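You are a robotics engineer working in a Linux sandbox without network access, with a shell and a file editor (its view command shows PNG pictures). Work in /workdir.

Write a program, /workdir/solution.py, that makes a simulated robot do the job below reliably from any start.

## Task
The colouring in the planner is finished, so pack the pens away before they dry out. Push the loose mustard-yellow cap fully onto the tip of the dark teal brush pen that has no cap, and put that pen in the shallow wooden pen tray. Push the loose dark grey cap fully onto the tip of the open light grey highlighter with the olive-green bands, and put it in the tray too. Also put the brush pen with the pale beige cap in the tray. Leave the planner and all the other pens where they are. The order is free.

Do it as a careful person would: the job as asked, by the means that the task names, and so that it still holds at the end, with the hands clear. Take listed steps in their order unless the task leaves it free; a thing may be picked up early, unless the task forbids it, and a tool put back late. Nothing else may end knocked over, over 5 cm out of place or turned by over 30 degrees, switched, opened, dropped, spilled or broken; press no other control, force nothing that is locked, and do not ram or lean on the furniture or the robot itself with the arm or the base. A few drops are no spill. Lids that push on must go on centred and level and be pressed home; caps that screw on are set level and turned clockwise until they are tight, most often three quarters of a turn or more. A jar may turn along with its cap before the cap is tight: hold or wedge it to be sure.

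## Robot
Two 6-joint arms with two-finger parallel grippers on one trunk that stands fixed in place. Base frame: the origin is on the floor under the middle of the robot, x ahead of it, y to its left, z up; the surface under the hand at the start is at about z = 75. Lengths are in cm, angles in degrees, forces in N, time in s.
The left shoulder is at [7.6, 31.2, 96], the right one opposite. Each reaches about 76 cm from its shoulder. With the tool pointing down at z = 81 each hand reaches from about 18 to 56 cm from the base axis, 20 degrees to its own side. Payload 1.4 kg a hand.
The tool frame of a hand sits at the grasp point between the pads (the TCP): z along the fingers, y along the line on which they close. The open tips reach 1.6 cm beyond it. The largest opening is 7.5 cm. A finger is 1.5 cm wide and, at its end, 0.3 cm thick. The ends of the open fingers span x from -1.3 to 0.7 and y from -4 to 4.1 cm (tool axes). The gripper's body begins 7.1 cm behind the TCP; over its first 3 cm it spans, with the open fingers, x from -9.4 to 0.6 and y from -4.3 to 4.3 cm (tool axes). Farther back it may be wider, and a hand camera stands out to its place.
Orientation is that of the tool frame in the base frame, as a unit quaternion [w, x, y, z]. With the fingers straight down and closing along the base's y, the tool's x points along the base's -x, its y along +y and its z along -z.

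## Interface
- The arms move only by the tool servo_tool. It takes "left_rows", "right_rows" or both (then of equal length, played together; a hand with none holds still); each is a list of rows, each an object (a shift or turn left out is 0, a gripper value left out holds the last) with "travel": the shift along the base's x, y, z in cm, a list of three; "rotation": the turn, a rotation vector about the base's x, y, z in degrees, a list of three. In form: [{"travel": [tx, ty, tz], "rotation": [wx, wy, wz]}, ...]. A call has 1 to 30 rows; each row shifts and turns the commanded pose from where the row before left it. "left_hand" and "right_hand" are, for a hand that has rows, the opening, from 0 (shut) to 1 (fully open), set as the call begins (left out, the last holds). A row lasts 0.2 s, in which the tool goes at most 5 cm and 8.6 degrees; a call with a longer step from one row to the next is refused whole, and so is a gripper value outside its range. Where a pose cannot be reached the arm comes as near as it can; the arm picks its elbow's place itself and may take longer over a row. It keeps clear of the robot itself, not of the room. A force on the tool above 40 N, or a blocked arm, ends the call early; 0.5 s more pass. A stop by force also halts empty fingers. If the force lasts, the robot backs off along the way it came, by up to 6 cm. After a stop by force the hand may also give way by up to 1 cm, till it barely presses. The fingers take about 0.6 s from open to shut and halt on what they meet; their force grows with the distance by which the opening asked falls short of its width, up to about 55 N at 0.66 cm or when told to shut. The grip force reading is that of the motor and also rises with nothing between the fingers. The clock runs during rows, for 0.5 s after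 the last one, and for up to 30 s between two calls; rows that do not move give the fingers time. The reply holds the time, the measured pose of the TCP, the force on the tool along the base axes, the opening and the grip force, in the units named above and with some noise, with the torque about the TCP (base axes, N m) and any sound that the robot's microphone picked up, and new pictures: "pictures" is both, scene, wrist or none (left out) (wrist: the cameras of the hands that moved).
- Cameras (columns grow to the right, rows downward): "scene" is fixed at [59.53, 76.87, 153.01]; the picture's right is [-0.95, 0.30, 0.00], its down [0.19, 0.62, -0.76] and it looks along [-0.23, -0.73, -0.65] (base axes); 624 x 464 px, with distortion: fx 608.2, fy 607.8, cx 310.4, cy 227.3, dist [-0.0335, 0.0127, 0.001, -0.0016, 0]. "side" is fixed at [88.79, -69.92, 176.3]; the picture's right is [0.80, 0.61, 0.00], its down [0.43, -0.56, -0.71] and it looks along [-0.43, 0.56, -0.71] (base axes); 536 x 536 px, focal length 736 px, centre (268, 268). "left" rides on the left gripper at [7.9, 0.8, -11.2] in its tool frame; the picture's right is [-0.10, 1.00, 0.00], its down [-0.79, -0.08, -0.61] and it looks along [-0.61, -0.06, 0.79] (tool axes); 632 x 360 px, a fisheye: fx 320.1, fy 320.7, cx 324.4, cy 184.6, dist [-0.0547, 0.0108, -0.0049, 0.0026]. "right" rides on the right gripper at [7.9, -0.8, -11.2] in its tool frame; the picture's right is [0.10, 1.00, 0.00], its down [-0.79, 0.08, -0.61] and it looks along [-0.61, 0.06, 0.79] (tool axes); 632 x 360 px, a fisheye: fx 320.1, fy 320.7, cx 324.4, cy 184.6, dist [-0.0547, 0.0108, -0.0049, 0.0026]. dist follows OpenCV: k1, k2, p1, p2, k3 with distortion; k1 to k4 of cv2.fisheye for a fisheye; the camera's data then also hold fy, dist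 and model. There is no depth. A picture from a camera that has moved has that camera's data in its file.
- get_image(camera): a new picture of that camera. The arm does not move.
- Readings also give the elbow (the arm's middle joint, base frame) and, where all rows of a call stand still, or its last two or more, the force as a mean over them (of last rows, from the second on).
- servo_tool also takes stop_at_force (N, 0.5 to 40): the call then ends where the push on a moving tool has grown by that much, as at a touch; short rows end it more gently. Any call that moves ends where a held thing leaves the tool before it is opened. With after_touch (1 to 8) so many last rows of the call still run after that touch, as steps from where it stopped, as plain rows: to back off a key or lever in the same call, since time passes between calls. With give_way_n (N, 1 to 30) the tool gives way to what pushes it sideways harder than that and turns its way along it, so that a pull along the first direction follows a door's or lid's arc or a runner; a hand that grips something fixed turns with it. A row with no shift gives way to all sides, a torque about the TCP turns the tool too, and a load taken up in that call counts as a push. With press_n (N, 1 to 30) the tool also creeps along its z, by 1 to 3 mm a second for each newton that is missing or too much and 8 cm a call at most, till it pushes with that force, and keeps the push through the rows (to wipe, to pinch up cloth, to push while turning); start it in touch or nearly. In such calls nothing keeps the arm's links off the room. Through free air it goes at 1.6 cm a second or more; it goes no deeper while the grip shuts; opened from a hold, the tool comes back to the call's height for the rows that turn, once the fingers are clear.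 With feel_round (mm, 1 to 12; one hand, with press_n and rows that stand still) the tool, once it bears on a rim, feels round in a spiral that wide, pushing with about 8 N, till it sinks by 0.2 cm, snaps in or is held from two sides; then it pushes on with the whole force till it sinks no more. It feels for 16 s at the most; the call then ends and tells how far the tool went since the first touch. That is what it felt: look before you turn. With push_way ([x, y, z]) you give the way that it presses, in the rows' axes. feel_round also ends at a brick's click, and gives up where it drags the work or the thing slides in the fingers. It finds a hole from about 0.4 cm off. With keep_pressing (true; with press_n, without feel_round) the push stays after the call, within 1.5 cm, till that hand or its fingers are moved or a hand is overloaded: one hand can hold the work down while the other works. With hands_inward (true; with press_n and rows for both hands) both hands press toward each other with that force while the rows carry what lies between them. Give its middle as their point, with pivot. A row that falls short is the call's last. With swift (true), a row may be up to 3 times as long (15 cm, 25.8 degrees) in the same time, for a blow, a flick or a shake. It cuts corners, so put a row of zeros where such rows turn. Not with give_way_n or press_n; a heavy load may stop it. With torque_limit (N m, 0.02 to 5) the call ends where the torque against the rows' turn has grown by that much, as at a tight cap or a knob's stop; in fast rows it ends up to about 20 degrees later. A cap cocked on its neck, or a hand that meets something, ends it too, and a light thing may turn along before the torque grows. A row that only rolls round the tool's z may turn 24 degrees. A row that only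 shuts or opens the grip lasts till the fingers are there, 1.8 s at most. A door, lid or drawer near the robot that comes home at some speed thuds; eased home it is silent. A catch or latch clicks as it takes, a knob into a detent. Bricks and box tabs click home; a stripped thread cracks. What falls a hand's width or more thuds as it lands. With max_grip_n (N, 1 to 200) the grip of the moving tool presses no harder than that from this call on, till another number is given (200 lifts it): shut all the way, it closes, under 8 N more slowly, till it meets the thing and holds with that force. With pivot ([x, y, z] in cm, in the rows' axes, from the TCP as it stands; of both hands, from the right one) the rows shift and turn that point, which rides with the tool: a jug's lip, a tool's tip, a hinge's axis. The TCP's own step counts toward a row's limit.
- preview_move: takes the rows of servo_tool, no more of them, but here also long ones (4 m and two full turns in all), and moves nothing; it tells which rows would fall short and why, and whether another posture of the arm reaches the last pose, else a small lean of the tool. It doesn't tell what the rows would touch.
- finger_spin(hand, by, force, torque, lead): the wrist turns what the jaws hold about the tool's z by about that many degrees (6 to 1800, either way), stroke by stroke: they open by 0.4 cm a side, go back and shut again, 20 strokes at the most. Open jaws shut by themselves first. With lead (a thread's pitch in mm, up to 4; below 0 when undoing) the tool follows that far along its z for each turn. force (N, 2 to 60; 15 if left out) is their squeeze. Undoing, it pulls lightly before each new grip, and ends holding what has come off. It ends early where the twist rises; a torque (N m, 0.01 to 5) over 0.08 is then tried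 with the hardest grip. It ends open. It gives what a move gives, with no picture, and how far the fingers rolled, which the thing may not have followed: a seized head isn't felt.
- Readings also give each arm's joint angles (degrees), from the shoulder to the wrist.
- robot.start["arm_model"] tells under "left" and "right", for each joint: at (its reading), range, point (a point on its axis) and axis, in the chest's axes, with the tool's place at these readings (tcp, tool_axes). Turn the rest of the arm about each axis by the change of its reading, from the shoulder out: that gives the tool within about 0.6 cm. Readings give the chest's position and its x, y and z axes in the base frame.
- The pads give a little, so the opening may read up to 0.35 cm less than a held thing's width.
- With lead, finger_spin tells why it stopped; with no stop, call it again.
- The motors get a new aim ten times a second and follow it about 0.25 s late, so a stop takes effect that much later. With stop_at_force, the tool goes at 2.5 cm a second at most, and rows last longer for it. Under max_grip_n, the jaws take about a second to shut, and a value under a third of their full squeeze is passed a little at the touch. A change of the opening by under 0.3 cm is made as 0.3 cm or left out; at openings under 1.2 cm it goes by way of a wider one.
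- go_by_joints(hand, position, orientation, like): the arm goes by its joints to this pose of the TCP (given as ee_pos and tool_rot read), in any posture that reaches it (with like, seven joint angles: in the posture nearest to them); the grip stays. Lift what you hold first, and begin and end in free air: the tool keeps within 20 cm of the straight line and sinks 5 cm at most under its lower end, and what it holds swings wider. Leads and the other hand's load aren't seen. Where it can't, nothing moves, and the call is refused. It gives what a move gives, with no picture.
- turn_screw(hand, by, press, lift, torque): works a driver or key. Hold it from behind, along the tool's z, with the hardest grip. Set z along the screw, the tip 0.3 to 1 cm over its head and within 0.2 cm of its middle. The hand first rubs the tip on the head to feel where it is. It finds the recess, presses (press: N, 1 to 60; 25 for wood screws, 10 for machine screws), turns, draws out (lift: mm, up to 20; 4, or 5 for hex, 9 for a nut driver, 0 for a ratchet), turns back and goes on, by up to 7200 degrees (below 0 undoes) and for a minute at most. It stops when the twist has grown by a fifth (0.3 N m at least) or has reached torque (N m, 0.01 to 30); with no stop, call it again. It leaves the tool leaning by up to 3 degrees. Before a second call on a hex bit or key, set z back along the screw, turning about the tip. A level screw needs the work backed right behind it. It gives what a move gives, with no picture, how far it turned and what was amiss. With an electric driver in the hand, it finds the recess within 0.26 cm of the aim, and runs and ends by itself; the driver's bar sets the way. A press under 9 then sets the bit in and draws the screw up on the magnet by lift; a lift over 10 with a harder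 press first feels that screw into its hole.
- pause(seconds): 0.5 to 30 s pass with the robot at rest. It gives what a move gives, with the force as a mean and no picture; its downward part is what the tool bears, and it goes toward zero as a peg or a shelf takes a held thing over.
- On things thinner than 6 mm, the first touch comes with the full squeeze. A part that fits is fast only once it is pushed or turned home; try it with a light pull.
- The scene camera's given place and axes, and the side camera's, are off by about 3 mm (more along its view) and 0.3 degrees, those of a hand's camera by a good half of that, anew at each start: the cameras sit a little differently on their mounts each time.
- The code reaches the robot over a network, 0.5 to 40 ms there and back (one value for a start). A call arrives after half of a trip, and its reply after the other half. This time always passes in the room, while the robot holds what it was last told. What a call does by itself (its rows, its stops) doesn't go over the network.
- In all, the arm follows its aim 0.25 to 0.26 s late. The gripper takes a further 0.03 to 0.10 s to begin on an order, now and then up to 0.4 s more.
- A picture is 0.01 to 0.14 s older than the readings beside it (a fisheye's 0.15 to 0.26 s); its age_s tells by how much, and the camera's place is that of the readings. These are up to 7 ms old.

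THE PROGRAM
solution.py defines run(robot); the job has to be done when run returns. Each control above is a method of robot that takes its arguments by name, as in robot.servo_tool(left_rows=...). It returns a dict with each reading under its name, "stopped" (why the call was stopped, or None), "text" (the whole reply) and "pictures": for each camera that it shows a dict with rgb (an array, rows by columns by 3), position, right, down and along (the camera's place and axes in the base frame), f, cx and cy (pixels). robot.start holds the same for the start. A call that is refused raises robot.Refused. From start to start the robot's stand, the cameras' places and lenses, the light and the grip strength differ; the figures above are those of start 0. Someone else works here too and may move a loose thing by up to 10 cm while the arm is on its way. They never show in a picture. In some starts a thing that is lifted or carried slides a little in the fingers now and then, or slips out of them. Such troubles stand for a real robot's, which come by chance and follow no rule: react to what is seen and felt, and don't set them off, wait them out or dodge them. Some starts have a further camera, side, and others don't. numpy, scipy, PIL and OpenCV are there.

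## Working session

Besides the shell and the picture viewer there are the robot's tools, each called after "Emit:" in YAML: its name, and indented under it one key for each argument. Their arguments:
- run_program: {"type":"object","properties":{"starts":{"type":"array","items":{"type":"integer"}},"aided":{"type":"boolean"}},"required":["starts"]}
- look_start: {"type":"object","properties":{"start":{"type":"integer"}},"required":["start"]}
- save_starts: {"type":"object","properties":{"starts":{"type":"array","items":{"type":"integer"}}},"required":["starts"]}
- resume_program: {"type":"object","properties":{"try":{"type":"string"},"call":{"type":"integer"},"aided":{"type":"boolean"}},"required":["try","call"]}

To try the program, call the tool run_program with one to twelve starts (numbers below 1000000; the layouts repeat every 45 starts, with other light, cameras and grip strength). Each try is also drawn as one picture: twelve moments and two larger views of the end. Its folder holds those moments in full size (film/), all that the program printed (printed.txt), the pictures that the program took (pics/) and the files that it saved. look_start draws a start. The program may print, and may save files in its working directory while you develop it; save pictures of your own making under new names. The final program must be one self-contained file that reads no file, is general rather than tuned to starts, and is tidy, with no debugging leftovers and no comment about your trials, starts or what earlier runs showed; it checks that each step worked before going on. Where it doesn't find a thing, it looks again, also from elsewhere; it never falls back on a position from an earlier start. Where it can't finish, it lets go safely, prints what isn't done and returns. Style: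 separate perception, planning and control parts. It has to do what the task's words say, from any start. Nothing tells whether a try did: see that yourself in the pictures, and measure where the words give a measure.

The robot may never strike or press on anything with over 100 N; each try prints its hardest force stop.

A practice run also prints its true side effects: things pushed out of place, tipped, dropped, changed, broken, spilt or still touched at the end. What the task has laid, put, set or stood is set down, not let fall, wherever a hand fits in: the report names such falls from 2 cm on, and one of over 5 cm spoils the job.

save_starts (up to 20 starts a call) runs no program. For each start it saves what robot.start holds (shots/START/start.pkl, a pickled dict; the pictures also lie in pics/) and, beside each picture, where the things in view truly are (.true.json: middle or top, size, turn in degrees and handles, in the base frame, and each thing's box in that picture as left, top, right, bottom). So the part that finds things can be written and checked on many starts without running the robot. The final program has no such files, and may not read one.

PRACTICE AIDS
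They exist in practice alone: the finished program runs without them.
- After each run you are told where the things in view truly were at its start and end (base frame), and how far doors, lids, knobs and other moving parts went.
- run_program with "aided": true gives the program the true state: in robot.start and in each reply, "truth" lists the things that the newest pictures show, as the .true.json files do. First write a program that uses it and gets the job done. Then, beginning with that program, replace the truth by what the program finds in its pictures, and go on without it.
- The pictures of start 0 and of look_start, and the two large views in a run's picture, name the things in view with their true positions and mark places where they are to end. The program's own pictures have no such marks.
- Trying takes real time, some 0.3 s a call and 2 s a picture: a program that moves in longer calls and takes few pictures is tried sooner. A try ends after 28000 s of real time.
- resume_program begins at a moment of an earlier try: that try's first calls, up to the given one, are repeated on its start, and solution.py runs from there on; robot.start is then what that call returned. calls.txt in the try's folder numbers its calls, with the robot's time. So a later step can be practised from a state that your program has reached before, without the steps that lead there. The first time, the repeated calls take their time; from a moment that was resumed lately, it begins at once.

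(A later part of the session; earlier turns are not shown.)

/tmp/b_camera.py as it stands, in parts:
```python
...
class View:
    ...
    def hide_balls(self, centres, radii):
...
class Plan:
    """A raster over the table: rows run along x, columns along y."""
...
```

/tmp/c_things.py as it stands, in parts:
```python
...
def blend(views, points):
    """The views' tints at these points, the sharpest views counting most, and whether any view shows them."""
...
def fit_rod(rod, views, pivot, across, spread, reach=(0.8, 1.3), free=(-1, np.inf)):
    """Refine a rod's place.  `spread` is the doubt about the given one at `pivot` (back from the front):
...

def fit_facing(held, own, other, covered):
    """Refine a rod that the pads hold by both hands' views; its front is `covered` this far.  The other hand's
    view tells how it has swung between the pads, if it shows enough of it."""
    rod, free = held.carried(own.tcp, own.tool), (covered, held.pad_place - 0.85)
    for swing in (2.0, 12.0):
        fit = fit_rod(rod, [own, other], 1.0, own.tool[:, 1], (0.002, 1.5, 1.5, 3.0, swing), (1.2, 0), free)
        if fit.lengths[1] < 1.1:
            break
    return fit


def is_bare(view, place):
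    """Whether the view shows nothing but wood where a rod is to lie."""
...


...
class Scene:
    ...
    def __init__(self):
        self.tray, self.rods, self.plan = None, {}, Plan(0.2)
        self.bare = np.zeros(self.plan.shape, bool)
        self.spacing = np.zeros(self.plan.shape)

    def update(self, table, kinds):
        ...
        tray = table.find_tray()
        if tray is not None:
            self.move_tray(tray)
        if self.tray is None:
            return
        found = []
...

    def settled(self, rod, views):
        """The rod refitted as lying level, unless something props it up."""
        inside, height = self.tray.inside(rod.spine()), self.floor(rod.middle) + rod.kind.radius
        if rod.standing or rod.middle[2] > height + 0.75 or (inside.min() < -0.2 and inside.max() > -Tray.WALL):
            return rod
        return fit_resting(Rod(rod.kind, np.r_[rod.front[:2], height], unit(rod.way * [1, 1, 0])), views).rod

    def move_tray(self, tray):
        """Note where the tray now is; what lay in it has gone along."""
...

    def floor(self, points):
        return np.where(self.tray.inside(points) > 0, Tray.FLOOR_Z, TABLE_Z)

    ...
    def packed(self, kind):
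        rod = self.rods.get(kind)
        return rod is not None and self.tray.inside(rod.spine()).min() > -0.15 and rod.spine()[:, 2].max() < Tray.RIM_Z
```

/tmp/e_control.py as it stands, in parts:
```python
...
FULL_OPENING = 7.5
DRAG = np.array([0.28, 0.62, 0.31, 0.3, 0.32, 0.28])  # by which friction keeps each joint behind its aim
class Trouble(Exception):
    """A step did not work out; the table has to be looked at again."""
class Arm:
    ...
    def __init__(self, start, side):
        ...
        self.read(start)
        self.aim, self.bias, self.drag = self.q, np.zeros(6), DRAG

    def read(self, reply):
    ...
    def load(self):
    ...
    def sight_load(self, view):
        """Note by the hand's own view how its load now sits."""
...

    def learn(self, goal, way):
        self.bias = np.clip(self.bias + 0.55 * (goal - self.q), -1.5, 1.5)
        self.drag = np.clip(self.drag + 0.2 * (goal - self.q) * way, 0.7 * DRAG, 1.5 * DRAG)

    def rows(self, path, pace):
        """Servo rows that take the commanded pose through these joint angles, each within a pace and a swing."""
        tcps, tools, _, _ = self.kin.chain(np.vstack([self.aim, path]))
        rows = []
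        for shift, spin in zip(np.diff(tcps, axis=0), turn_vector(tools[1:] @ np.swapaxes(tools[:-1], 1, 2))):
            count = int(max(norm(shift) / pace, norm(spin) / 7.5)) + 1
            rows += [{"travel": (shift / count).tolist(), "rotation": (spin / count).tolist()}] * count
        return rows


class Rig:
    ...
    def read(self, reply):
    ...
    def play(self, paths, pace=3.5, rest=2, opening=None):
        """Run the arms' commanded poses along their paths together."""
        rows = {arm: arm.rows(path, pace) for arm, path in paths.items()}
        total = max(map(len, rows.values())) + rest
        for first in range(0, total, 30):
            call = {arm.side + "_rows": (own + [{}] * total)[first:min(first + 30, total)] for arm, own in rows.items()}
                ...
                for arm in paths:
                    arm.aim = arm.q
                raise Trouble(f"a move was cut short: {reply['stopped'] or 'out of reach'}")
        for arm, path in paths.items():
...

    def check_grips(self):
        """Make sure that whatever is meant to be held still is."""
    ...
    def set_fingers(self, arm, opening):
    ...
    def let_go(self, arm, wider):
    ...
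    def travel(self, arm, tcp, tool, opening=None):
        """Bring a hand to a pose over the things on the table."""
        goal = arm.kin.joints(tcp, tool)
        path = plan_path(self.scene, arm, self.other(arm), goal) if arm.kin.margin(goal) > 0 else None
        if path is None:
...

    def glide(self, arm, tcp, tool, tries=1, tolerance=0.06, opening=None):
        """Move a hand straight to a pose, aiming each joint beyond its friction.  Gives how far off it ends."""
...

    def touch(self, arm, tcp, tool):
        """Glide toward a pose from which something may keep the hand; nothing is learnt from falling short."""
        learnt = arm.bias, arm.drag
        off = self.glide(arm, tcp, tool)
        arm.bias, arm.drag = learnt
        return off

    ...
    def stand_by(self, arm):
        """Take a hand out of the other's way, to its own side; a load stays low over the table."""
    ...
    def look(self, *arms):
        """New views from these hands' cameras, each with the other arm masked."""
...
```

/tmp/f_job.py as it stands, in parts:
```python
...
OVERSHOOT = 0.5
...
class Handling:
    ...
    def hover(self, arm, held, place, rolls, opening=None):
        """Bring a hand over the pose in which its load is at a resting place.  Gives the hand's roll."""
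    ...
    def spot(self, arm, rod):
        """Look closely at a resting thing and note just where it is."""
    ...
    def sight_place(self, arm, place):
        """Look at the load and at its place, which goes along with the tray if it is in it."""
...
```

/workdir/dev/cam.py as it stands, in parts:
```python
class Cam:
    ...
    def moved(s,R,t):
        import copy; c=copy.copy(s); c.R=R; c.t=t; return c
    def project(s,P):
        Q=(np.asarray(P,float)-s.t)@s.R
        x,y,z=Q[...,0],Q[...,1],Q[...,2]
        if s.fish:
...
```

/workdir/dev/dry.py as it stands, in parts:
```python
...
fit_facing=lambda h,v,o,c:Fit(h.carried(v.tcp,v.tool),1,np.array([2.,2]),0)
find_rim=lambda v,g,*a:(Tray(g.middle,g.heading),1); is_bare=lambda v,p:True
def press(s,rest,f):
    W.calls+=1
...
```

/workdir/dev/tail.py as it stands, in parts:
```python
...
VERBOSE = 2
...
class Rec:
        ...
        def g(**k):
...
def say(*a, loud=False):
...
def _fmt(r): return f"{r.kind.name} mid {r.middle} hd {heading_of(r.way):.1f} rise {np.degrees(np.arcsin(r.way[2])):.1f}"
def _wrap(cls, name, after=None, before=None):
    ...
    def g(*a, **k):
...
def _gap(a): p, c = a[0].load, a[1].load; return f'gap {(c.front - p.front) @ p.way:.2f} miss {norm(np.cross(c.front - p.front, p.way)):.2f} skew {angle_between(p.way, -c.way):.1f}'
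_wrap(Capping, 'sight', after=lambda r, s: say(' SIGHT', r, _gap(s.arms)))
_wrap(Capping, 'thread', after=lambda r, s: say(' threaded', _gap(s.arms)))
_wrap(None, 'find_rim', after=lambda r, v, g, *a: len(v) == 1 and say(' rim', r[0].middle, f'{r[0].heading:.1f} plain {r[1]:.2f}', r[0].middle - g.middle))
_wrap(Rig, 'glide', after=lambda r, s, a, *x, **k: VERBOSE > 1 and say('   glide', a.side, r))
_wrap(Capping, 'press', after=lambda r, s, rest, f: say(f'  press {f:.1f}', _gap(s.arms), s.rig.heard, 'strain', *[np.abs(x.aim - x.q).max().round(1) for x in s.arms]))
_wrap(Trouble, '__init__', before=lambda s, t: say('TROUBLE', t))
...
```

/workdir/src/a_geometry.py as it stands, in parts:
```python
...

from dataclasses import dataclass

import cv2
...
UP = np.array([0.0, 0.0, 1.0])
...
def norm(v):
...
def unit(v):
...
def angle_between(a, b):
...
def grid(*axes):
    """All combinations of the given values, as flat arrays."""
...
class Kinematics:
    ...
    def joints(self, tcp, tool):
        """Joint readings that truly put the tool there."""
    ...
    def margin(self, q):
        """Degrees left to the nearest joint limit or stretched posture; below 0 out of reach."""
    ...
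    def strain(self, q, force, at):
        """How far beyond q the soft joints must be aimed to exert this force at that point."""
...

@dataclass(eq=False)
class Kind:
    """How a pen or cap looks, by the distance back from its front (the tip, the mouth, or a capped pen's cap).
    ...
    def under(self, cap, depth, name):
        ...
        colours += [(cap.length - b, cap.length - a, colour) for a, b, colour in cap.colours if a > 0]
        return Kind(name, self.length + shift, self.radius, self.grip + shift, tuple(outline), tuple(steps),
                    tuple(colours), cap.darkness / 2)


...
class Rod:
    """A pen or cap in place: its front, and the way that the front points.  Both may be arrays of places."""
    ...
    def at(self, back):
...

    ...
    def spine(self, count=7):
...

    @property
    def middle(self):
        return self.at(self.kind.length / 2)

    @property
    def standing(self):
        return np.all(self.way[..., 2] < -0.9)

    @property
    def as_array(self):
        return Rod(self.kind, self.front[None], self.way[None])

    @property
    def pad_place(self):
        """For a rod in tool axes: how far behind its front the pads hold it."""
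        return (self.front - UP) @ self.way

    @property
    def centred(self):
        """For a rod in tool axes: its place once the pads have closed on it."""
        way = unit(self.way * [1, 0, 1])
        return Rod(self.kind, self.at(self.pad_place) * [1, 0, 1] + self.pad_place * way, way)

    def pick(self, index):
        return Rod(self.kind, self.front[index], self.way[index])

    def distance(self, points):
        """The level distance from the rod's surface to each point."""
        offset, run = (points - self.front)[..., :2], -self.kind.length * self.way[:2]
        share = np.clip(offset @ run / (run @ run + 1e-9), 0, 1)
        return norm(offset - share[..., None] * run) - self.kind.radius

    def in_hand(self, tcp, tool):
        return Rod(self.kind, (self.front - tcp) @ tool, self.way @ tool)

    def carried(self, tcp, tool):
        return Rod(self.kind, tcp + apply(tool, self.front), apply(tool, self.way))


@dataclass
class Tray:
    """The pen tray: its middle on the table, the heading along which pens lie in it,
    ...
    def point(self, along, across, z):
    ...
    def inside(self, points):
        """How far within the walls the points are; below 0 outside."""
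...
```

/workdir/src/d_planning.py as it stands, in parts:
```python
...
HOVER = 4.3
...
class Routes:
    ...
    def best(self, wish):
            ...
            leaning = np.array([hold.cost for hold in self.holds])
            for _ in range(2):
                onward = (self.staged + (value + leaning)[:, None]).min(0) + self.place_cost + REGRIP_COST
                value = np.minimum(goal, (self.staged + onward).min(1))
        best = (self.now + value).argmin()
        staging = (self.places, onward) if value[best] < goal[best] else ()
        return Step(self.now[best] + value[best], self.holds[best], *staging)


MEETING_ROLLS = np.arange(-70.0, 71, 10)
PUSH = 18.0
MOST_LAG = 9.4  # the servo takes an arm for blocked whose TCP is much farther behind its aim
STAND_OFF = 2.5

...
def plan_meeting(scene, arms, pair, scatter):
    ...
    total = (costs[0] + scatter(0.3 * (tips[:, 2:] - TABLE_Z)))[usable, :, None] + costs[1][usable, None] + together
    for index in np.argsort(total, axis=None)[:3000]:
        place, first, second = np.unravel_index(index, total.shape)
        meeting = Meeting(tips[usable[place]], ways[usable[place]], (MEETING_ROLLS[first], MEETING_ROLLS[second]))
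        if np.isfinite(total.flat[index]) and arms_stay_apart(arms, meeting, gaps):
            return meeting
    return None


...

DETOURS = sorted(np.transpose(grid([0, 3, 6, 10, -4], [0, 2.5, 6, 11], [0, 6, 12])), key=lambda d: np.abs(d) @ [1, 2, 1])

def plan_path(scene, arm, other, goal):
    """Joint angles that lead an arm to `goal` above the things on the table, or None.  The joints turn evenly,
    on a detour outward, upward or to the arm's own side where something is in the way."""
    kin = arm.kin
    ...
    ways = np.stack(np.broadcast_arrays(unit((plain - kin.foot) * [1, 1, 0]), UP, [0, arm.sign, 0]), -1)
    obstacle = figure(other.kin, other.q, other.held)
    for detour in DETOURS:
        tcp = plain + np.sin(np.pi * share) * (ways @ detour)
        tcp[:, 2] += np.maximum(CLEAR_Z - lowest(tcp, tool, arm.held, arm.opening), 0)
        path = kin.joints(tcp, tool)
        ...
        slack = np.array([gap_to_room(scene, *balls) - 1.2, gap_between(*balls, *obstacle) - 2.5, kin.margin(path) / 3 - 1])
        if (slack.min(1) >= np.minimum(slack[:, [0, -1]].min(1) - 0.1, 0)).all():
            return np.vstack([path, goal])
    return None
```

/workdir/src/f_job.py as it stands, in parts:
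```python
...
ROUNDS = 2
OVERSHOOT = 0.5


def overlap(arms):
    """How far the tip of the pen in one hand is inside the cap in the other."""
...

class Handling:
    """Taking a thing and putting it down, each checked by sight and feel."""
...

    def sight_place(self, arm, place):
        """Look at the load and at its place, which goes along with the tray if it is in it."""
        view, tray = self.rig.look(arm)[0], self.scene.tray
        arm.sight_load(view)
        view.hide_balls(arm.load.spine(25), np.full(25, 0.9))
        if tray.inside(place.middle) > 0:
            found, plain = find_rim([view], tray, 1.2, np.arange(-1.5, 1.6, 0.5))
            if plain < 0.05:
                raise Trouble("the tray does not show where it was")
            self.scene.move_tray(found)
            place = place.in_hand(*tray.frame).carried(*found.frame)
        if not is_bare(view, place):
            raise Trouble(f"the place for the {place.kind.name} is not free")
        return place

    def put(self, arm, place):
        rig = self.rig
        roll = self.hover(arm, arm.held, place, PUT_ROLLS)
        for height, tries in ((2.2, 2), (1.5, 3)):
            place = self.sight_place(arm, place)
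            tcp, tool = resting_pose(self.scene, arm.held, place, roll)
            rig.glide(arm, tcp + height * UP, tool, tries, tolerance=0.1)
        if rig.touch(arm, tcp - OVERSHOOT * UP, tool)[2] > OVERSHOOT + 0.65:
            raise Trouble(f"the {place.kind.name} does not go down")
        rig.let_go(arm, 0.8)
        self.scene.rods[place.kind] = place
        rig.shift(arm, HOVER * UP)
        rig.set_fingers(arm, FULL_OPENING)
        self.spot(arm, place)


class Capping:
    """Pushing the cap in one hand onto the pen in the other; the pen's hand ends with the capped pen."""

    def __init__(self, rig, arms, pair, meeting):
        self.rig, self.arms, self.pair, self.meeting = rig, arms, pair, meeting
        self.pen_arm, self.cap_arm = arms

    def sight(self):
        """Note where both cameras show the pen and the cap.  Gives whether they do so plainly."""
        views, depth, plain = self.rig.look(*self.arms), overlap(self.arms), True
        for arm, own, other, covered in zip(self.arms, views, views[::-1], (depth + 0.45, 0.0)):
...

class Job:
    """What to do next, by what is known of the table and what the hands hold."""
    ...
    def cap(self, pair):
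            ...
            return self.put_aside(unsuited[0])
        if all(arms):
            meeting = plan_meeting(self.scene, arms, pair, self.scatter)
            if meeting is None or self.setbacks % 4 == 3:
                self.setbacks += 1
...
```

View /workdir/out/a.png

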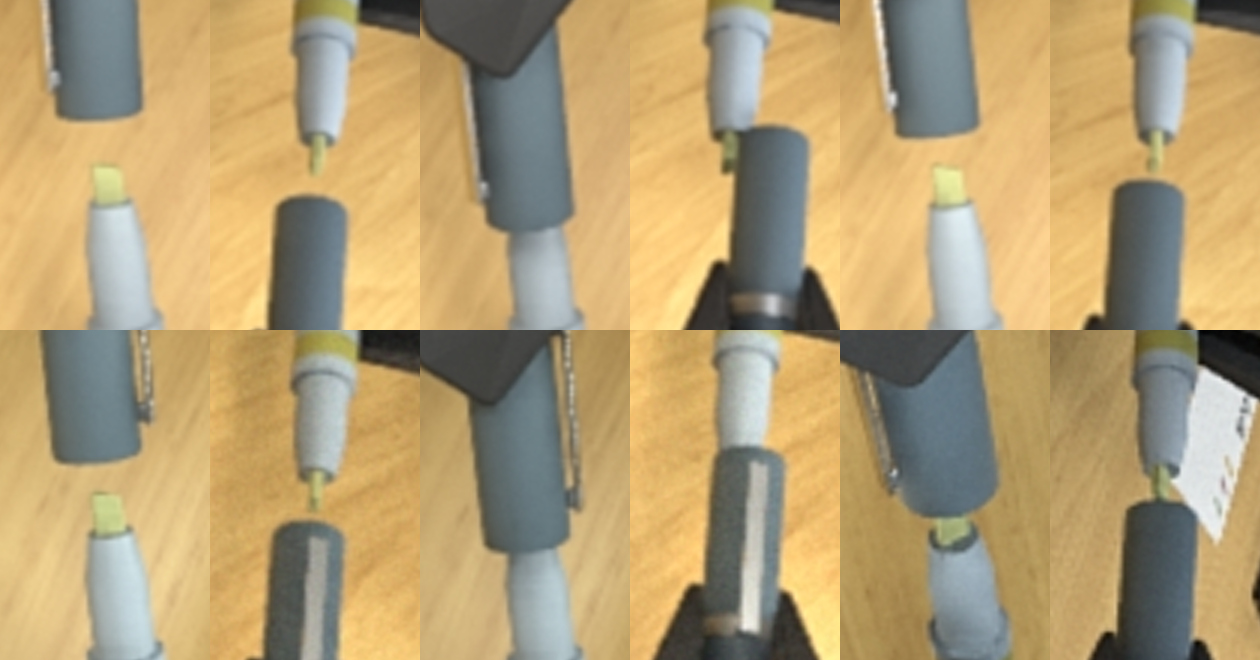

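```bash
cd /workdir; python - <<'E'
def edit(p,*pairs):
    s=open(p).read()
    for a,b in pairs:
        assert s.count(a)==1,(p,a,s.count(a)); s=s.replace(a,b)
    open(p,'w').write(s)
def between(p,a,b):
    s=open(p).read(); return s[s.index(a):s.index(b,s.index(a))]

edit('src/a_geometry.py',
('''        return Kind(name, self.length + shift, self.radius, self.grip + shift, tuple(outline), tuple(steps),
                    tuple(colours), cap.darkness / 2)''',
'''        length = self.length + shift
        return Kind(name, length, self.radius, 0.42 * length, tuple(outline), tuple(steps), tuple(colours), cap.darkness / 2)'''))

p='src/c_things.py'
edit(p,
(between(p,'def fit_facing','def is_bare'),'''def fit_facing(held, own, other, covered):
    """Refine a rod that the pads hold by both hands' views; its front is `covered` this far.  It is taken
    to have swung between the pads only if the other hand's view shows that beyond doubt."""
    rod, free = held.carried(own.tcp, own.tool), (covered, held.pad_place - 0.85)
    steady, swung = (fit_rod(rod, [own, other], 1.0, own.tool[:, 1], (0.002, 1.5, 1.5, 3.0, swing), (1.2, 0), free)
                     for swing in (0.3, 12.0))
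    return swung if swung.lengths[1] > 1.3 and angle_between(swung.rod.way, steady.rod.way) > 4.5 else steady


'''),
('''        inside, height = self.tray.inside(rod.spine()), self.floor(rod.middle) + rod.kind.radius
        if rod.standing or rod.middle[2] > height + 0.75 or (inside.min() < -0.2 and inside.max() > -Tray.WALL):
            return rod
''','''        height = self.floor(rod.middle) + rod.kind.radius
        if rod.standing or rod.middle[2] > height + 0.75 or abs(rod.way[2]) > 0.04 + 0.25 / rod.kind.length:
            return rod
'''),
('''        return rod is not None and self.tray.inside(rod.spine()).min() > -0.15 and rod.spine()[:, 2].max() < Tray.RIM_Z''',
'''        return rod is not None and self.tray.inside(rod.spine()).min() > -1.2 and rod.spine()[:, 2].max() < Tray.RIM_Z'''),
('''        if tray is not None:
            self.move_tray(tray)
''','''        if tray is not None:
            self.move_tray(tray)
            self.tray_views = table.views
'''),
('''        self.tray, self.rods, self.plan = None, {}, Plan(0.2)
''','''        self.tray, self.tray_views, self.rods, self.plan = None, [], {}, Plan(0.2)
'''),
('''    def floor(self, points):''','''    def tray_stays(self, view):
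        """Whether a view shows the tray's own row of pens where the last survey did."""
        along, across = grid(np.arange(-11, 11.1, 0.3), np.arange(self.tray.edge - 0.3, Tray.INNER[1] + 1.5, 0.3))
        points = self.tray.point(along, across, Tray.FLOOR_Z + 0.7)
        before, known = blend(self.tray_views, points)
        shifts = np.transpose(grid(*[np.arange(-3, 3.1, 0.3)] * 2, [0]))
        now, seen = blend([view], points + shifts[:, None])
        seen = (seen & known)[..., None]
        before, now = (seen * (tints - (seen * tints).sum(1, keepdims=True) / (seen.sum(1, keepdims=True) + 1e-9))
                       for tints in (before, now))
        match = (before * now).sum((1, 2)) / np.sqrt((before**2).sum((1, 2)) * (now**2).sum((1, 2)) + 1e-9)
        return match[norm(shifts) < 1].max() > max(0.5, match.max() - 0.08)

    def floor(self, points):'''))

p='src/d_planning.py'
edit(p,
('''@dataclass
class Hold:''','''def dipped(place, end, shift):
    """A pen over its place, shifted toward its front (end 1) or its rear (-1), with that end dipped to the floor."""
    half, way = place.kind.length / 2, unit(place.way - 0.085 * end * UP)
    middle = place.middle + end * shift * place.way + (half * abs(way[2]) + 0.15) * UP
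    return Rod(place.kind, middle + half * way, way)


@dataclass
class Hold:'''),
('''    for index in np.argsort(total, axis=None)[:3000]:
        place, first, second = np.unravel_index(index, total.shape)
        meeting = Meeting(tips[usable[place]], ways[usable[place]], (MEETING_ROLLS[first], MEETING_ROLLS[second]))
        if np.isfinite(total.flat[index]) and arms_stay_apart(arms, meeting, gaps):
            return meeting
    return None
''','''    ranked = np.argsort(total, axis=None)[:min(3000, np.isfinite(total).sum())]
    meetings = (Meeting(tips[usable[place]], ways[usable[place]], (MEETING_ROLLS[first], MEETING_ROLLS[second]))
                for place, first, second in zip(*np.unravel_index(ranked, total.shape)))
    meetings = itertools.islice((meeting for meeting in meetings if arms_stay_apart(arms, meeting, gaps)), 60)
    return next((meeting for meeting in meetings if arms_get_there(scene, arms, meeting)), None)
'''),
('''DETOURS = sorted''','''def arms_get_there(scene, arms, meeting):
    """Whether there is a way to a meeting for the pen's arm, and then one for the cap's."""
    arms = [copy.copy(arm) for arm in arms]
    for role, arm in enumerate(arms):
        goal = arm.kin.joints(*meeting.pose(arm.held, role, role * STAND_OFF))
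        if plan_path(scene, arm, arms[1 - role], goal) is None:
            return False
        arm.q = goal
    return True


DETOURS = sorted'''),
(between(p,'    obstacle = figure(other.kin','    return None\n') if False else '''    obstacle = figure(other.kin, other.q, other.held)
''','''    obstacle = figure(other.kin, other.q, other.held)
    if gap_between(*figure(kin, goal, arm.held), *obstacle) < 0.3:
        return None
'''),
('''        if (slack.min(1) >= np.minimum(slack[:, [0, -1]].min(1) - 0.1, 0)).all():
''','''        near_ends = [slack[:, [end]] - 0.15 + 0.25 * norm(tcp - tcp[end]) for end in (0, -1)]
        if (slack >= np.minimum(np.minimum(*near_ends), 0)).all():
'''),
("on a detour outward, upward or to the arm's own side where something is in the way.","on a detour outward, upward or to the arm's own side where something is in the way; only near its ends\n    may the path be as tight as they are."),
)
edit('src/a_geometry.py',("from dataclasses import dataclass\n","import copy\nimport itertools\nfrom dataclasses import dataclass\n"))

p='src/e_control.py'
edit(p,
("        self.aim, self.bias, self.drag = self.q, np.zeros(6), DRAG\n","        self.aim, self.bias, self.drag, self.lessons = self.q, np.zeros(6), DRAG, 0\n"),
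(between(p,'    def learn(','    def rows('),'''    def learn(self, goal, way):
        """Correct bias and drag by what a short move missed; most so in a new posture."""
        gain, self.lessons = max(0.6 - 0.1 * self.lessons, 0.3), self.lessons + 1
        self.bias = np.clip(self.bias + gain * (goal - self.q), -2, 2)
        self.drag = np.clip(self.drag + gain / 3 * (goal - self.q) * way, 0.7 * DRAG, 1.5 * DRAG)

    def regain_aim(self):
        """In free air: correct an aim of which track was lost at a stop.  Gives whether it was."""
        astray = np.abs(self.aim - self.q).max() > 2
        if astray:
            self.aim, self.bias = self.q, np.zeros(6)
        return astray

'''),
('''        rows = {arm: arm.rows(path, pace) for arm, path in paths.items()}
''','''        rows = {arm: arm.rows(path, pace) for arm, path in paths.items()}
        leads = {arm: arm.aim - arm.q for arm in paths}
'''),
('''                    arm.aim = arm.q
                raise''','''                    arm.aim = arm.q if reply["stopped"] else arm.q + leads[arm]
                raise'''),
(between(p,'        path = plan_path(self.scene, arm, self.other(arm), goal)','    def glide('),'''        for _ in range(2):
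            path = plan_path(self.scene, arm, self.other(arm), goal) if arm.kin.margin(goal) > 0 else None
            if path is None:
                raise Trouble(f"the {arm.side} hand has no free way")
            self.play({arm: path}, opening=opening)
            self.check_grips()
            arm.lessons = 0
            if not arm.regain_aim():
                return
        raise Trouble(f"the {arm.side} hand fell short")

'''),
("        learnt = arm.bias, arm.drag\n","        learnt = arm.bias, arm.drag, arm.lessons\n"),
("        arm.bias, arm.drag = learnt\n","        arm.bias, arm.drag, arm.lessons = learnt\n"),
)

p='src/f_job.py'
edit(p,
(between(p,'    def sight_place(','class Capping'),'''    def sight_place(self, arm, place):
        """Look at the load, and make sure that its place is still what it was."""
        view = self.rig.look(arm)[0]
        arm.sight_load(view)
        view.hide_balls(arm.load.spine(25), np.full(25, 0.9))
        if self.scene.tray.inside(place.middle) > 0 and not self.scene.tray_stays(view):
            raise Trouble("the tray does not show where it was")
        if not is_bare(view, place):
            raise Trouble(f"the place for the {place.kind.name} is not free")

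    def tuck(self, arm, place, roll):
        """Dip one end of a pen that only just fits into the tray, and slide it up to the wall,
        so that the other end is sure to clear the rim.  Gives the place that the pen is then over."""
        def pose(end, shift):
            return holding_pose(arm.held, dipped(place, end, shift), roll)

        end = max((1, -1), key=lambda end: arm.kin.margin(arm.kin.joints(*pose(end, 0))))
        tcp, tool = pose(end, -0.7)
        self.rig.glide(arm, tcp + 1.2 * UP, tool)
        for shift in (-0.7, 0.5):
            self.rig.touch(arm, *pose(end, shift))
        return Rod(place.kind, place.at(-0.45 * end), place.way)

    def put(self, arm, place):
        rig = self.rig
        roll = self.hover(arm, arm.held, place, PUT_ROLLS)
        for height in (2.2, 1.7):
            self.sight_place(arm, place)
            tcp, tool = resting_pose(self.scene, arm.held, place, roll)
            rig.glide(arm, tcp + height * UP, tool, tries=2, tolerance=0.12)
        if 0 < self.scene.tray.inside(place.middle) and place.kind.length > 2 * Tray.INNER[0] - 2:
            place = self.tuck(arm, place, roll)
            tcp, tool = resting_pose(self.scene, arm.held, place, roll)
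        if rig.touch(arm, tcp - OVERSHOOT * UP, tool)[2] > OVERSHOOT + 0.65:
            raise Trouble(f"the {place.kind.name} does not go down")
        rig.let_go(arm, 0.8)
        self.scene.rods[place.kind] = place
        rig.shift(arm, HOVER * UP)
        rig.set_fingers(arm, FULL_OPENING)
        self.spot(arm, place)


'''),
(between(p,'def overlap(arms)','class Handling'),''),
(between(p,'    def sight(self):','class Job'),'''    @property
    def overlap(self):
        """How far the pen's tip is inside the cap."""
        pen, cap = self.pen_arm.load, self.cap_arm.load
        return (pen.front - cap.front) @ pen.way

    @property
    def miss(self):
        """How far the cap's mouth is off the pen's axis."""
        pen, cap = self.pen_arm.load, self.cap_arm.load
        return norm(np.cross(cap.front - pen.front, pen.way))

    def sight(self):
        """Note where both cameras show the pen and the cap.  Gives whether they do so plainly."""
        views, depth, plain = self.rig.look(*self.arms), self.overlap, True
        for arm, own, other, covered in zip(self.arms, views, views[::-1], (depth + 0.45, 0.0)):
            if depth < -0.3:
                arm.sight_load(own)
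            fit = fit_facing(arm.held, own, other, covered)
            if fit.support > 0.4 and fit.lengths[0] > 0.5:
                arm.held = fit.rod.in_hand(*arm.pose)
            plain &= fit.support > 0.5 and fit.lengths.min() > 0.3
        return plain

    def cap_pose(self, gap):
        """The pose of the cap's hand with the mouth on the pen's axis, this far before its tip."""
        pen = self.pen_arm.load
        self.meeting = Meeting(pen.front, pen.way, self.meeting.rolls)
        return self.meeting.pose(self.cap_arm.held, 1, gap)

    def line_up(self):
        """Bring the cap close before the tip, as true as the cameras tell."""
        for gap in (1.4, 0.65, 0.55, 0.45):
            self.rig.glide(self.cap_arm, *self.cap_pose(gap), tries=3, tolerance=0.2 * gap)
            if self.sight() and gap < 1 and self.miss < 0.25:
                return

    def thread(self):
        """Slide the cap over the pen's tip in short steps.  Gives whether the tip went in."""
        for gap, tries in ((0.3, 3), (0.0, 2), (-0.35, 1), (-0.75, 1)):
            for _ in range(tries):
                (self.rig.glide if gap > 0 else self.rig.touch)(self.cap_arm, *self.cap_pose(gap))
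                if self.miss < 0.14:
                    break
        self.sight()
        if self.miss > 0.42 or self.overlap < 0.3:
            return False
        for depth in np.arange(self.pair.depth - 0.2, 1.0, -0.7)[::-1]:
            self.rig.touch(self.cap_arm, *self.cap_pose(-depth))
        return self.miss < 0.42 and self.overlap > self.pair.depth - 1.5

    def aims(self, rest, force):
        """The arms' aims with which they push toward each other from their postures at rest."""
        return [q + arm.kin.strain(q, force * self.meeting.push(role), self.meeting.tip)
                for role, (arm, q) in enumerate(zip(self.arms, rest))]

    def bearable(self, rest, force):
        """Whether both arms can push with this force."""
        return all(arm.kin.margin(aim) > 0 and norm(arm.kin.pose(aim)[0] - arm.kin.pose(q)[0]) < MOST_LAG
                   for arm, q, aim in zip(self.arms, rest, self.aims(rest, force)))

    def press(self, rest, force, pace=1.0):
        """Let the hands push toward each other with a force, or pull if it is below 0."""
        self.rig.play({arm: [aim] for arm, aim in zip(self.arms, self.aims(rest, force))}, pace)
        self.rig.check_grips()

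    def seat(self):
        """Push harder and harder till the cap snaps home, then try it with a light pull.  Gives whether it is fast."""
        tcp, tool = self.cap_arm.pose
        rest = self.pen_arm.q, self.cap_arm.kin.joints(tcp + (self.pair.depth - self.overlap) * self.meeting.push(1), tool)
        most = max(force for force in np.arange(0, HARDEST_PUSH + 0.1, 0.5) if self.bearable(rest, force))
        self.rig.heard = []
        try:
            for force in np.r_[3, 7, np.arange(10, most, 2), most]:
                self.press(rest, force)
                if self.rig.heard or (force > 5 and self.overlap < self.pair.depth - 0.5):
                    break
            self.press(rest, force / 2)
        finally:
            self.press(rest, 0.0)
        if "snap" not in self.rig.heard:
            return False
        before = self.overlap
        self.press(rest, -2.5)
        parted = before - self.overlap
        self.press(rest, 0.0)
        return parted < 0.7 and "pop" not in self.rig.heard

    def part(self, gap):
        """Draw the cap's hand straight back along the pen, to about this gap."""
        for _ in range(3):
            way = self.pen_arm.load.way if self.pen_arm.held else self.meeting.way
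            short = self.span + gap - (self.cap_arm.pose[0] - self.pen_arm.pose[0]) @ way
            if short > 0.5:
                self.rig.shift(self.cap_arm, short * way)

    def carry_out(self):
        rig, pen_arm, cap_arm = self.rig, self.pen_arm, self.cap_arm
        taken, planned = [arm.held for arm in self.arms], self.meeting
        for role, arm in enumerate(self.arms):
            rig.travel(arm, *planned.pose(arm.held, role, role * STAND_OFF))
        try:
            self.sight()
            rig.glide(pen_arm, *planned.pose(pen_arm.held, 0), tries=2, tolerance=0.3)
            for _ in range(4):
                self.line_up()
                if self.thread() and self.seat():
                    break
                self.part(1.4)
            else:
                raise Trouble(f"the {self.pair.cap.name} does not go on")
        except Trouble:
            self.part(STAND_OFF)
            raise
        finally:
            for arm, held in zip(self.arms, taken):
                if arm.held:
                    arm.held = Rod(held.kind, held.at(held.pad_place - arm.held.pad_place), held.way)
        pen_arm.held = Rod(self.pair.capped, pen_arm.held.at(self.pair.depth - self.pair.cap.length), pen_arm.held.way)
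        rig.let_go(cap_arm, 2.0)
        rig.shift(cap_arm, -3.5 * cap_arm.pose[1][:, 2])


'''),
('''        self.pen_arm, self.cap_arm = arms

''','''        self.pen_arm, self.cap_arm = arms
        pen_tcp, cap_tcp = (meeting.pose(arm.held, role)[0] for role, arm in enumerate(arms))
        self.span = (cap_tcp - pen_tcp) @ meeting.way

'''),
("OVERSHOOT = 0.5\n","OVERSHOOT = 0.5\nHARDEST_PUSH = 24.0\n"),
('''        if all(arms):
            meeting''','''        if all(arms):
            self.rig.stand_by(arms[1])
            meeting'''),
)
edit('dev/tail.py',
("_wrap(Capping, 'thread', after=lambda r, s: say(' threaded', _gap(s.arms)))","_wrap(Capping, 'thread', after=lambda r, s: say(' THREADED', r, _gap(s.arms)))\n_wrap(Capping, 'cap_pose', before=lambda s, g: VERBOSE > 1 and say(f'   to {g:.2f} from', _gap(s.arms)))\n_wrap(Capping, 'seat', after=lambda r, s: say(' SEATED', r))\n_wrap(Handling, 'tuck', after=lambda r, s, *a: say(' tucked', _fmt(r)))"),
("_wrap(None, 'find_rim', after=lambda r, v, g, *a: len(v) == 1 and say(' rim', r[0].middle, f'{r[0].heading:.1f} plain {r[1]:.2f}', r[0].middle - g.middle))\n",""),
("after=lambda r, s, rest, f: say(f'  press {f:.1f}', _gap(s.arms), s.rig.heard, 'strain', *[np.abs(x.aim - x.q).max().round(1) for x in s.arms])","after=lambda r, s, rest, f, *a: say(f'  press {f:.1f}', _gap(s.arms), s.rig.heard, 'strain', *[np.abs(x.aim - x.q).max().round(1) for x in s.arms], 'lag', *[norm(x.kin.pose(x.aim)[0] - x.pose[0]).round(1) for x in s.arms])"))
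edit('dev/dry.py',("find_rim=lambda v,g,*a:(Tray(g.middle,g.heading),1);","Scene.tray_stays=lambda s,v:True;"),("def press(s,rest,f):","def press(s,rest,f,*a):"))
E
dev/build.sh dev/tail.py; (python dev/dry.py 0 1 > out/d0.txt 2>&1 & python dev/dry.py 2 3 > out/d1.txt 2>&1; wait); cat out/d0.txt out/d1.txt | cut -c1-150
```

```text
1997 solution.py
== layout 0 seed 0
30 take open highlighter right back 4.3 [1. 0. 0.] at [ 38.54 -22.86  75.59]
39 put right [38.   -6.   76.05] 180.0
49 take grey cap right back 2.9 [0.64 0.   0.77] at [ 44.64 -30.92  76.85]
58 take open highlighter left back 4.3 [1. 0. 0.] at [37.99 -6.02 76.05]
68 meet left [28. 18. 82.] -75.0 0.26 [-30. -60.] [np.float64(15.0), np.float64(7.0)]
94 put left [37.8  -6.9  76.05] -180.0
105 take mustard cap left back 4.0 [-1. -0. -0.] at [42.63 28.25 75.59]
114 put left [34.   18.   75.61] -20.0
124 take open brush pen left back 12.6 [-0.98 -0.    0.21] at [54.17 21.17 75.55]
133 put left [46.  26.  75.5] 80.0
143 take mustard cap right back 4.0 [1. 0. 0.] at [33.99 18.   75.61]
154 take open brush pen left back 4.9 [1. 0. 0.] at [45.99 26.   75.5 ]
164 meet left [ 31. -15.  82.] 150.0 0.0 [60.  0.] [np.float64(14.0), np.float64(15.0)]
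193 put left [37.8  -4.15 76.  ] -180.0
208 take beige-capped pen left back 13.4 [-0.91 -0.    0.41] at [63.12 15.83 75.61]
217 put left [37.8  -9.66 76.  ] 0.0
All three pens lie capped in the tray.
calls 260 {'plat': (1.14, 223), 'arms': (4.07, 182), 'margin': (3.32, 1), 'low': (-0.66, 151)} cpu 16
== layout 1 seed 0
30 take open highlighter right back 8.7 [1. 0. 0.] at [ 34.04 -27.56  75.63]
39 put right [32.   16.   75.55] 140.0
49 take grey cap right back 2.9 [0.64 0.   0.77] at [ 40.22 -35.54  76.82]
59 take open highlighter left back 4.3 [1. 0. 0.] at [32.01 15.99 75.55]
69 meet left [31. 21. 82.] -75.0 0.26 [-20. -60.] [np.float64(15.0), np.float64(7.0)]
96 put left [ 33.19 -11.65  76.05] 180.0
107 take mustard cap left back 2.4 [-1. -0. -0.] at [37.63 23.53 75.59]
116 put left [32.   14.   75.61] -20.0
126 take open brush pen left back 12.5 [-1. -0. -0.] at [49.16 16.57 75.55]
135 put left [42.  22.  75.5] 80.0
145 take mustard cap right back 4.0 [1. 0. 0.] at [32.   13.99 75.61]
155 take open brush pen left back 4.9 [1. 0. 0.] at [42.   21.99 75.5 ]
166 put left [40.  24.  75.5] 180.0
176 take open brush pen left back 4.9 [1. 0. 0.] at [40.   23.99 75.5 ]
185 put left [42.  24.  75.5] -140.0
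195 take open brush pen left back 4.9 [1. 0. 0.] at [42.   23.99 75.5 ]
204 put left [42.  26.  75.5] 160.0
214 take open brush pen left back 4.9 [1. 0. 0.] at [42.01 25.99 75.5 ]
223 put left [40.  28.  75.5] 180.0
233 take open brush pen left back 4.9 [1. 0. 0.] at [40.01 27.99 75.5 ]
242 put left [40.  26.  75.5] -160.0
252 put right [ 30.   -38.    75.61] 140.0
263 take beige-capped pen left back 8.1 [-0.91 -0.    0.41] at [58.11 11.39 75.58]
273 put left [33.19 -8.92 76.  ] -0.0
315 take mustard cap right back 4.0 [1. 0. 0.] at [ 30.   -38.    75.61]
324 take open brush pen left back 4.9 [1. 0. 0.] at [40.01 25.99 75.5 ]
334 put left [40.  26.  75.5] -160.0
344 take open brush pen left back 4.9 [1. 0. 0.] at [40.01 25.99 75.5 ]
353 put left [40.  28.  75.5] 180.0
363 take open brush pen left back 4.9 [1. 0. 0.] at [40.01 27.99 75.5 ]
372 put left [42.  26.  75.5] -160.0
382 take open brush pen left back 4.9 [1. 0. 0.] at [42.01 25.99 75.5 ]
391 put left [40.  24.  75.5] -160.0
401 take open brush pen left back 4.9 [ 0.98  0.   -0.21] at [40.   23.99 75.5 ]
410 meet left [ 25. -21.  82.] 135.0 0.0 [60. 10.] [np.float64(13.0), np.float64(15.0)]
439 put left [44.  16.  75.5] 140.0
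451 take capped brush pen left back 9.4 [ 0.98  0.   -0.21] at [44.   15.99 75.5 ]
460 put left [ 33.19 -14.38  76.  ] 180.0
All three pens lie capped in the tray.
calls 504 {'plat': (-0.46, 413), 'arms': (3.55, 439), 'margin': (5.79, 425), 'low': (-0.56, 46)} cpu 45
== layout 2 seed 0
30 take open highlighter right back 8.7 [1. 0. 0.] at [ 28.79 -22.87  75.61]
39 put right [ 28.   -22.    75.55] -140.0
49 take grey cap right back 2.9 [0.64 0.   0.77] at [ 34.86 -30.89  76.81]
58 take open highlighter left back 4.3 [0.98 0.   0.21] at [ 28.   -22.    75.55]
69 meet left [31. 24. 82.] -75.0 0.26 [-20. -60.] [np.float64(14.0), np.float64(7.0)]
95 put left [28.01 -6.9  76.05] 179.0
106 take mustard cap left back 2.4 [-1. -0. -0.] at [32.96 28.18 75.57]
115 put left [36.   32.   75.61] -80.0
125 take open brush pen left back 4.9 [-1. -0. -0.] at [44.37 21.09 75.54]
134 put left [28.  20.  75.5] -20.0
144 take mustard cap left back 4.0 [1. 0. 0.] at [36.   32.   75.61]
154 take open brush pen right back 4.9 [1. 0. 0.] at [28.  20.  75.5]
165 meet right [28. 18. 82.] -150.0 0.0 [-60.   0.] [np.float64(13.0), np.float64(15.0)]
194 put right [28.04 -4.15 76.  ] 179.0
209 take beige-capped pen left back 13.2 [-1. -0. -0.] at [53.39 15.76 75.58]
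219 put left [27.98 -9.66 76.  ] -1.0
All three pens lie capped in the tray.
calls 262 {'plat': (0.47, 228), 'arms': (4.01, 195), 'margin': (2.58, 2), 'low': (-0.69, 162)} cpu 19
== layout 3 seed 0
30 take open highlighter right back 6.2 [1. 0. 0.] at [ 33.77 -23.27  75.61]
39 put right [34.   -8.   76.05] 180.0
49 take grey cap right back 2.9 [0.64 0.   0.77] at [ 39.92 -31.31  76.84]
58 take open highlighter left back 4.3 [1. 0. 0.] at [34.01 -8.   76.05]
68 meet left [34. 24. 82.] -75.0 0.26 [-20. -60.] [np.float64(15.0), np.float64(7.0)]
94 put left [32.97 -7.3  76.05] -180.0
105 take mustard cap left back 4.0 [-1. -0. -0.] at [37.68 27.87 75.6 ]
114 put left [34.   18.   75.61] -20.0
124 take open brush pen left back 12.5 [-1. -0. -0.] at [49.2  20.83 75.57]
133 put left [44.  26.  75.5] -100.0
143 take mustard cap right back 4.0 [1. 0. 0.] at [34.   18.   75.61]
154 take open brush pen left back 4.9 [1. 0. 0.] at [44.  26.  75.5]
164 meet left [ 28. -18.  82.] 150.0 0.0 [60.  0.] [np.float64(13.0), np.float64(15.0)]
193 put left [32.97 -4.55 76.  ] -180.0
208 take beige-capped pen left back 8.1 [-0.91 -0.    0.41] at [58.22 15.55 75.64]
217 put left [ 32.97 -10.06  76.  ] 0.0
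All three pens lie capped in the tray.
calls 260 {'plat': (1.55, 237), 'arms': (4.05, 193), 'margin': (6.75, 193), 'low': (-0.67, 151)} cpu 20
```

```bash
cd /workdir; ls; wc -l src/*.py; ls dev; cat dev/build.sh
```

```text
dev
old
out
pics
runs
shots
solution.py
src
start0
  361 src/a_geometry.py
  213 src/b_camera.py
  440 src/c_things.py
  317 src/d_planning.py
  195 src/e_control.py
  401 src/f_job.py
 1927 total
arm0.py
base.py
build.sh
bundle1.py
bundle2.py
bundle3.py
bundle4.py
cam.py
dbg.py
dry.py
exp1.py
exp2.py
exp3.py
exp4.py
exp5.py
exp6.py
exp7.py
exp_glide.py
exp_glide2.py
fake.py
lag.py
lag2.py
lag3.py
lag4.py
load.py
mont.py
n.sh
rec.py
reg.py
replay.py
t1.py
t10.py
t11.py
t12.py
t13.py
t14.py
t15.py
t16.py
t17.py
t18.py
t19.py
t2.py
t20.py
t21.py
t22.py
t23.py
t24.py
t3.py
t30.py
t31.py
t32.py
t33.py
t4.py
t40.py
t41.py
t42.py
t43.py
t5.py
t6.py
t7.py
t8.py
t9.py
tail.py
v1.py
v2.py
v3.py
v4.py
v5.py
#!/bin/bash
cd /workdir; cat src/[a-f]_*.py "$@" > solution.py; python3 -m pyflakes solution.py 2>/dev/null | head; python3 -c "import ast;ast.parse(open('solution.py').read())"; wc -l solution.py
```

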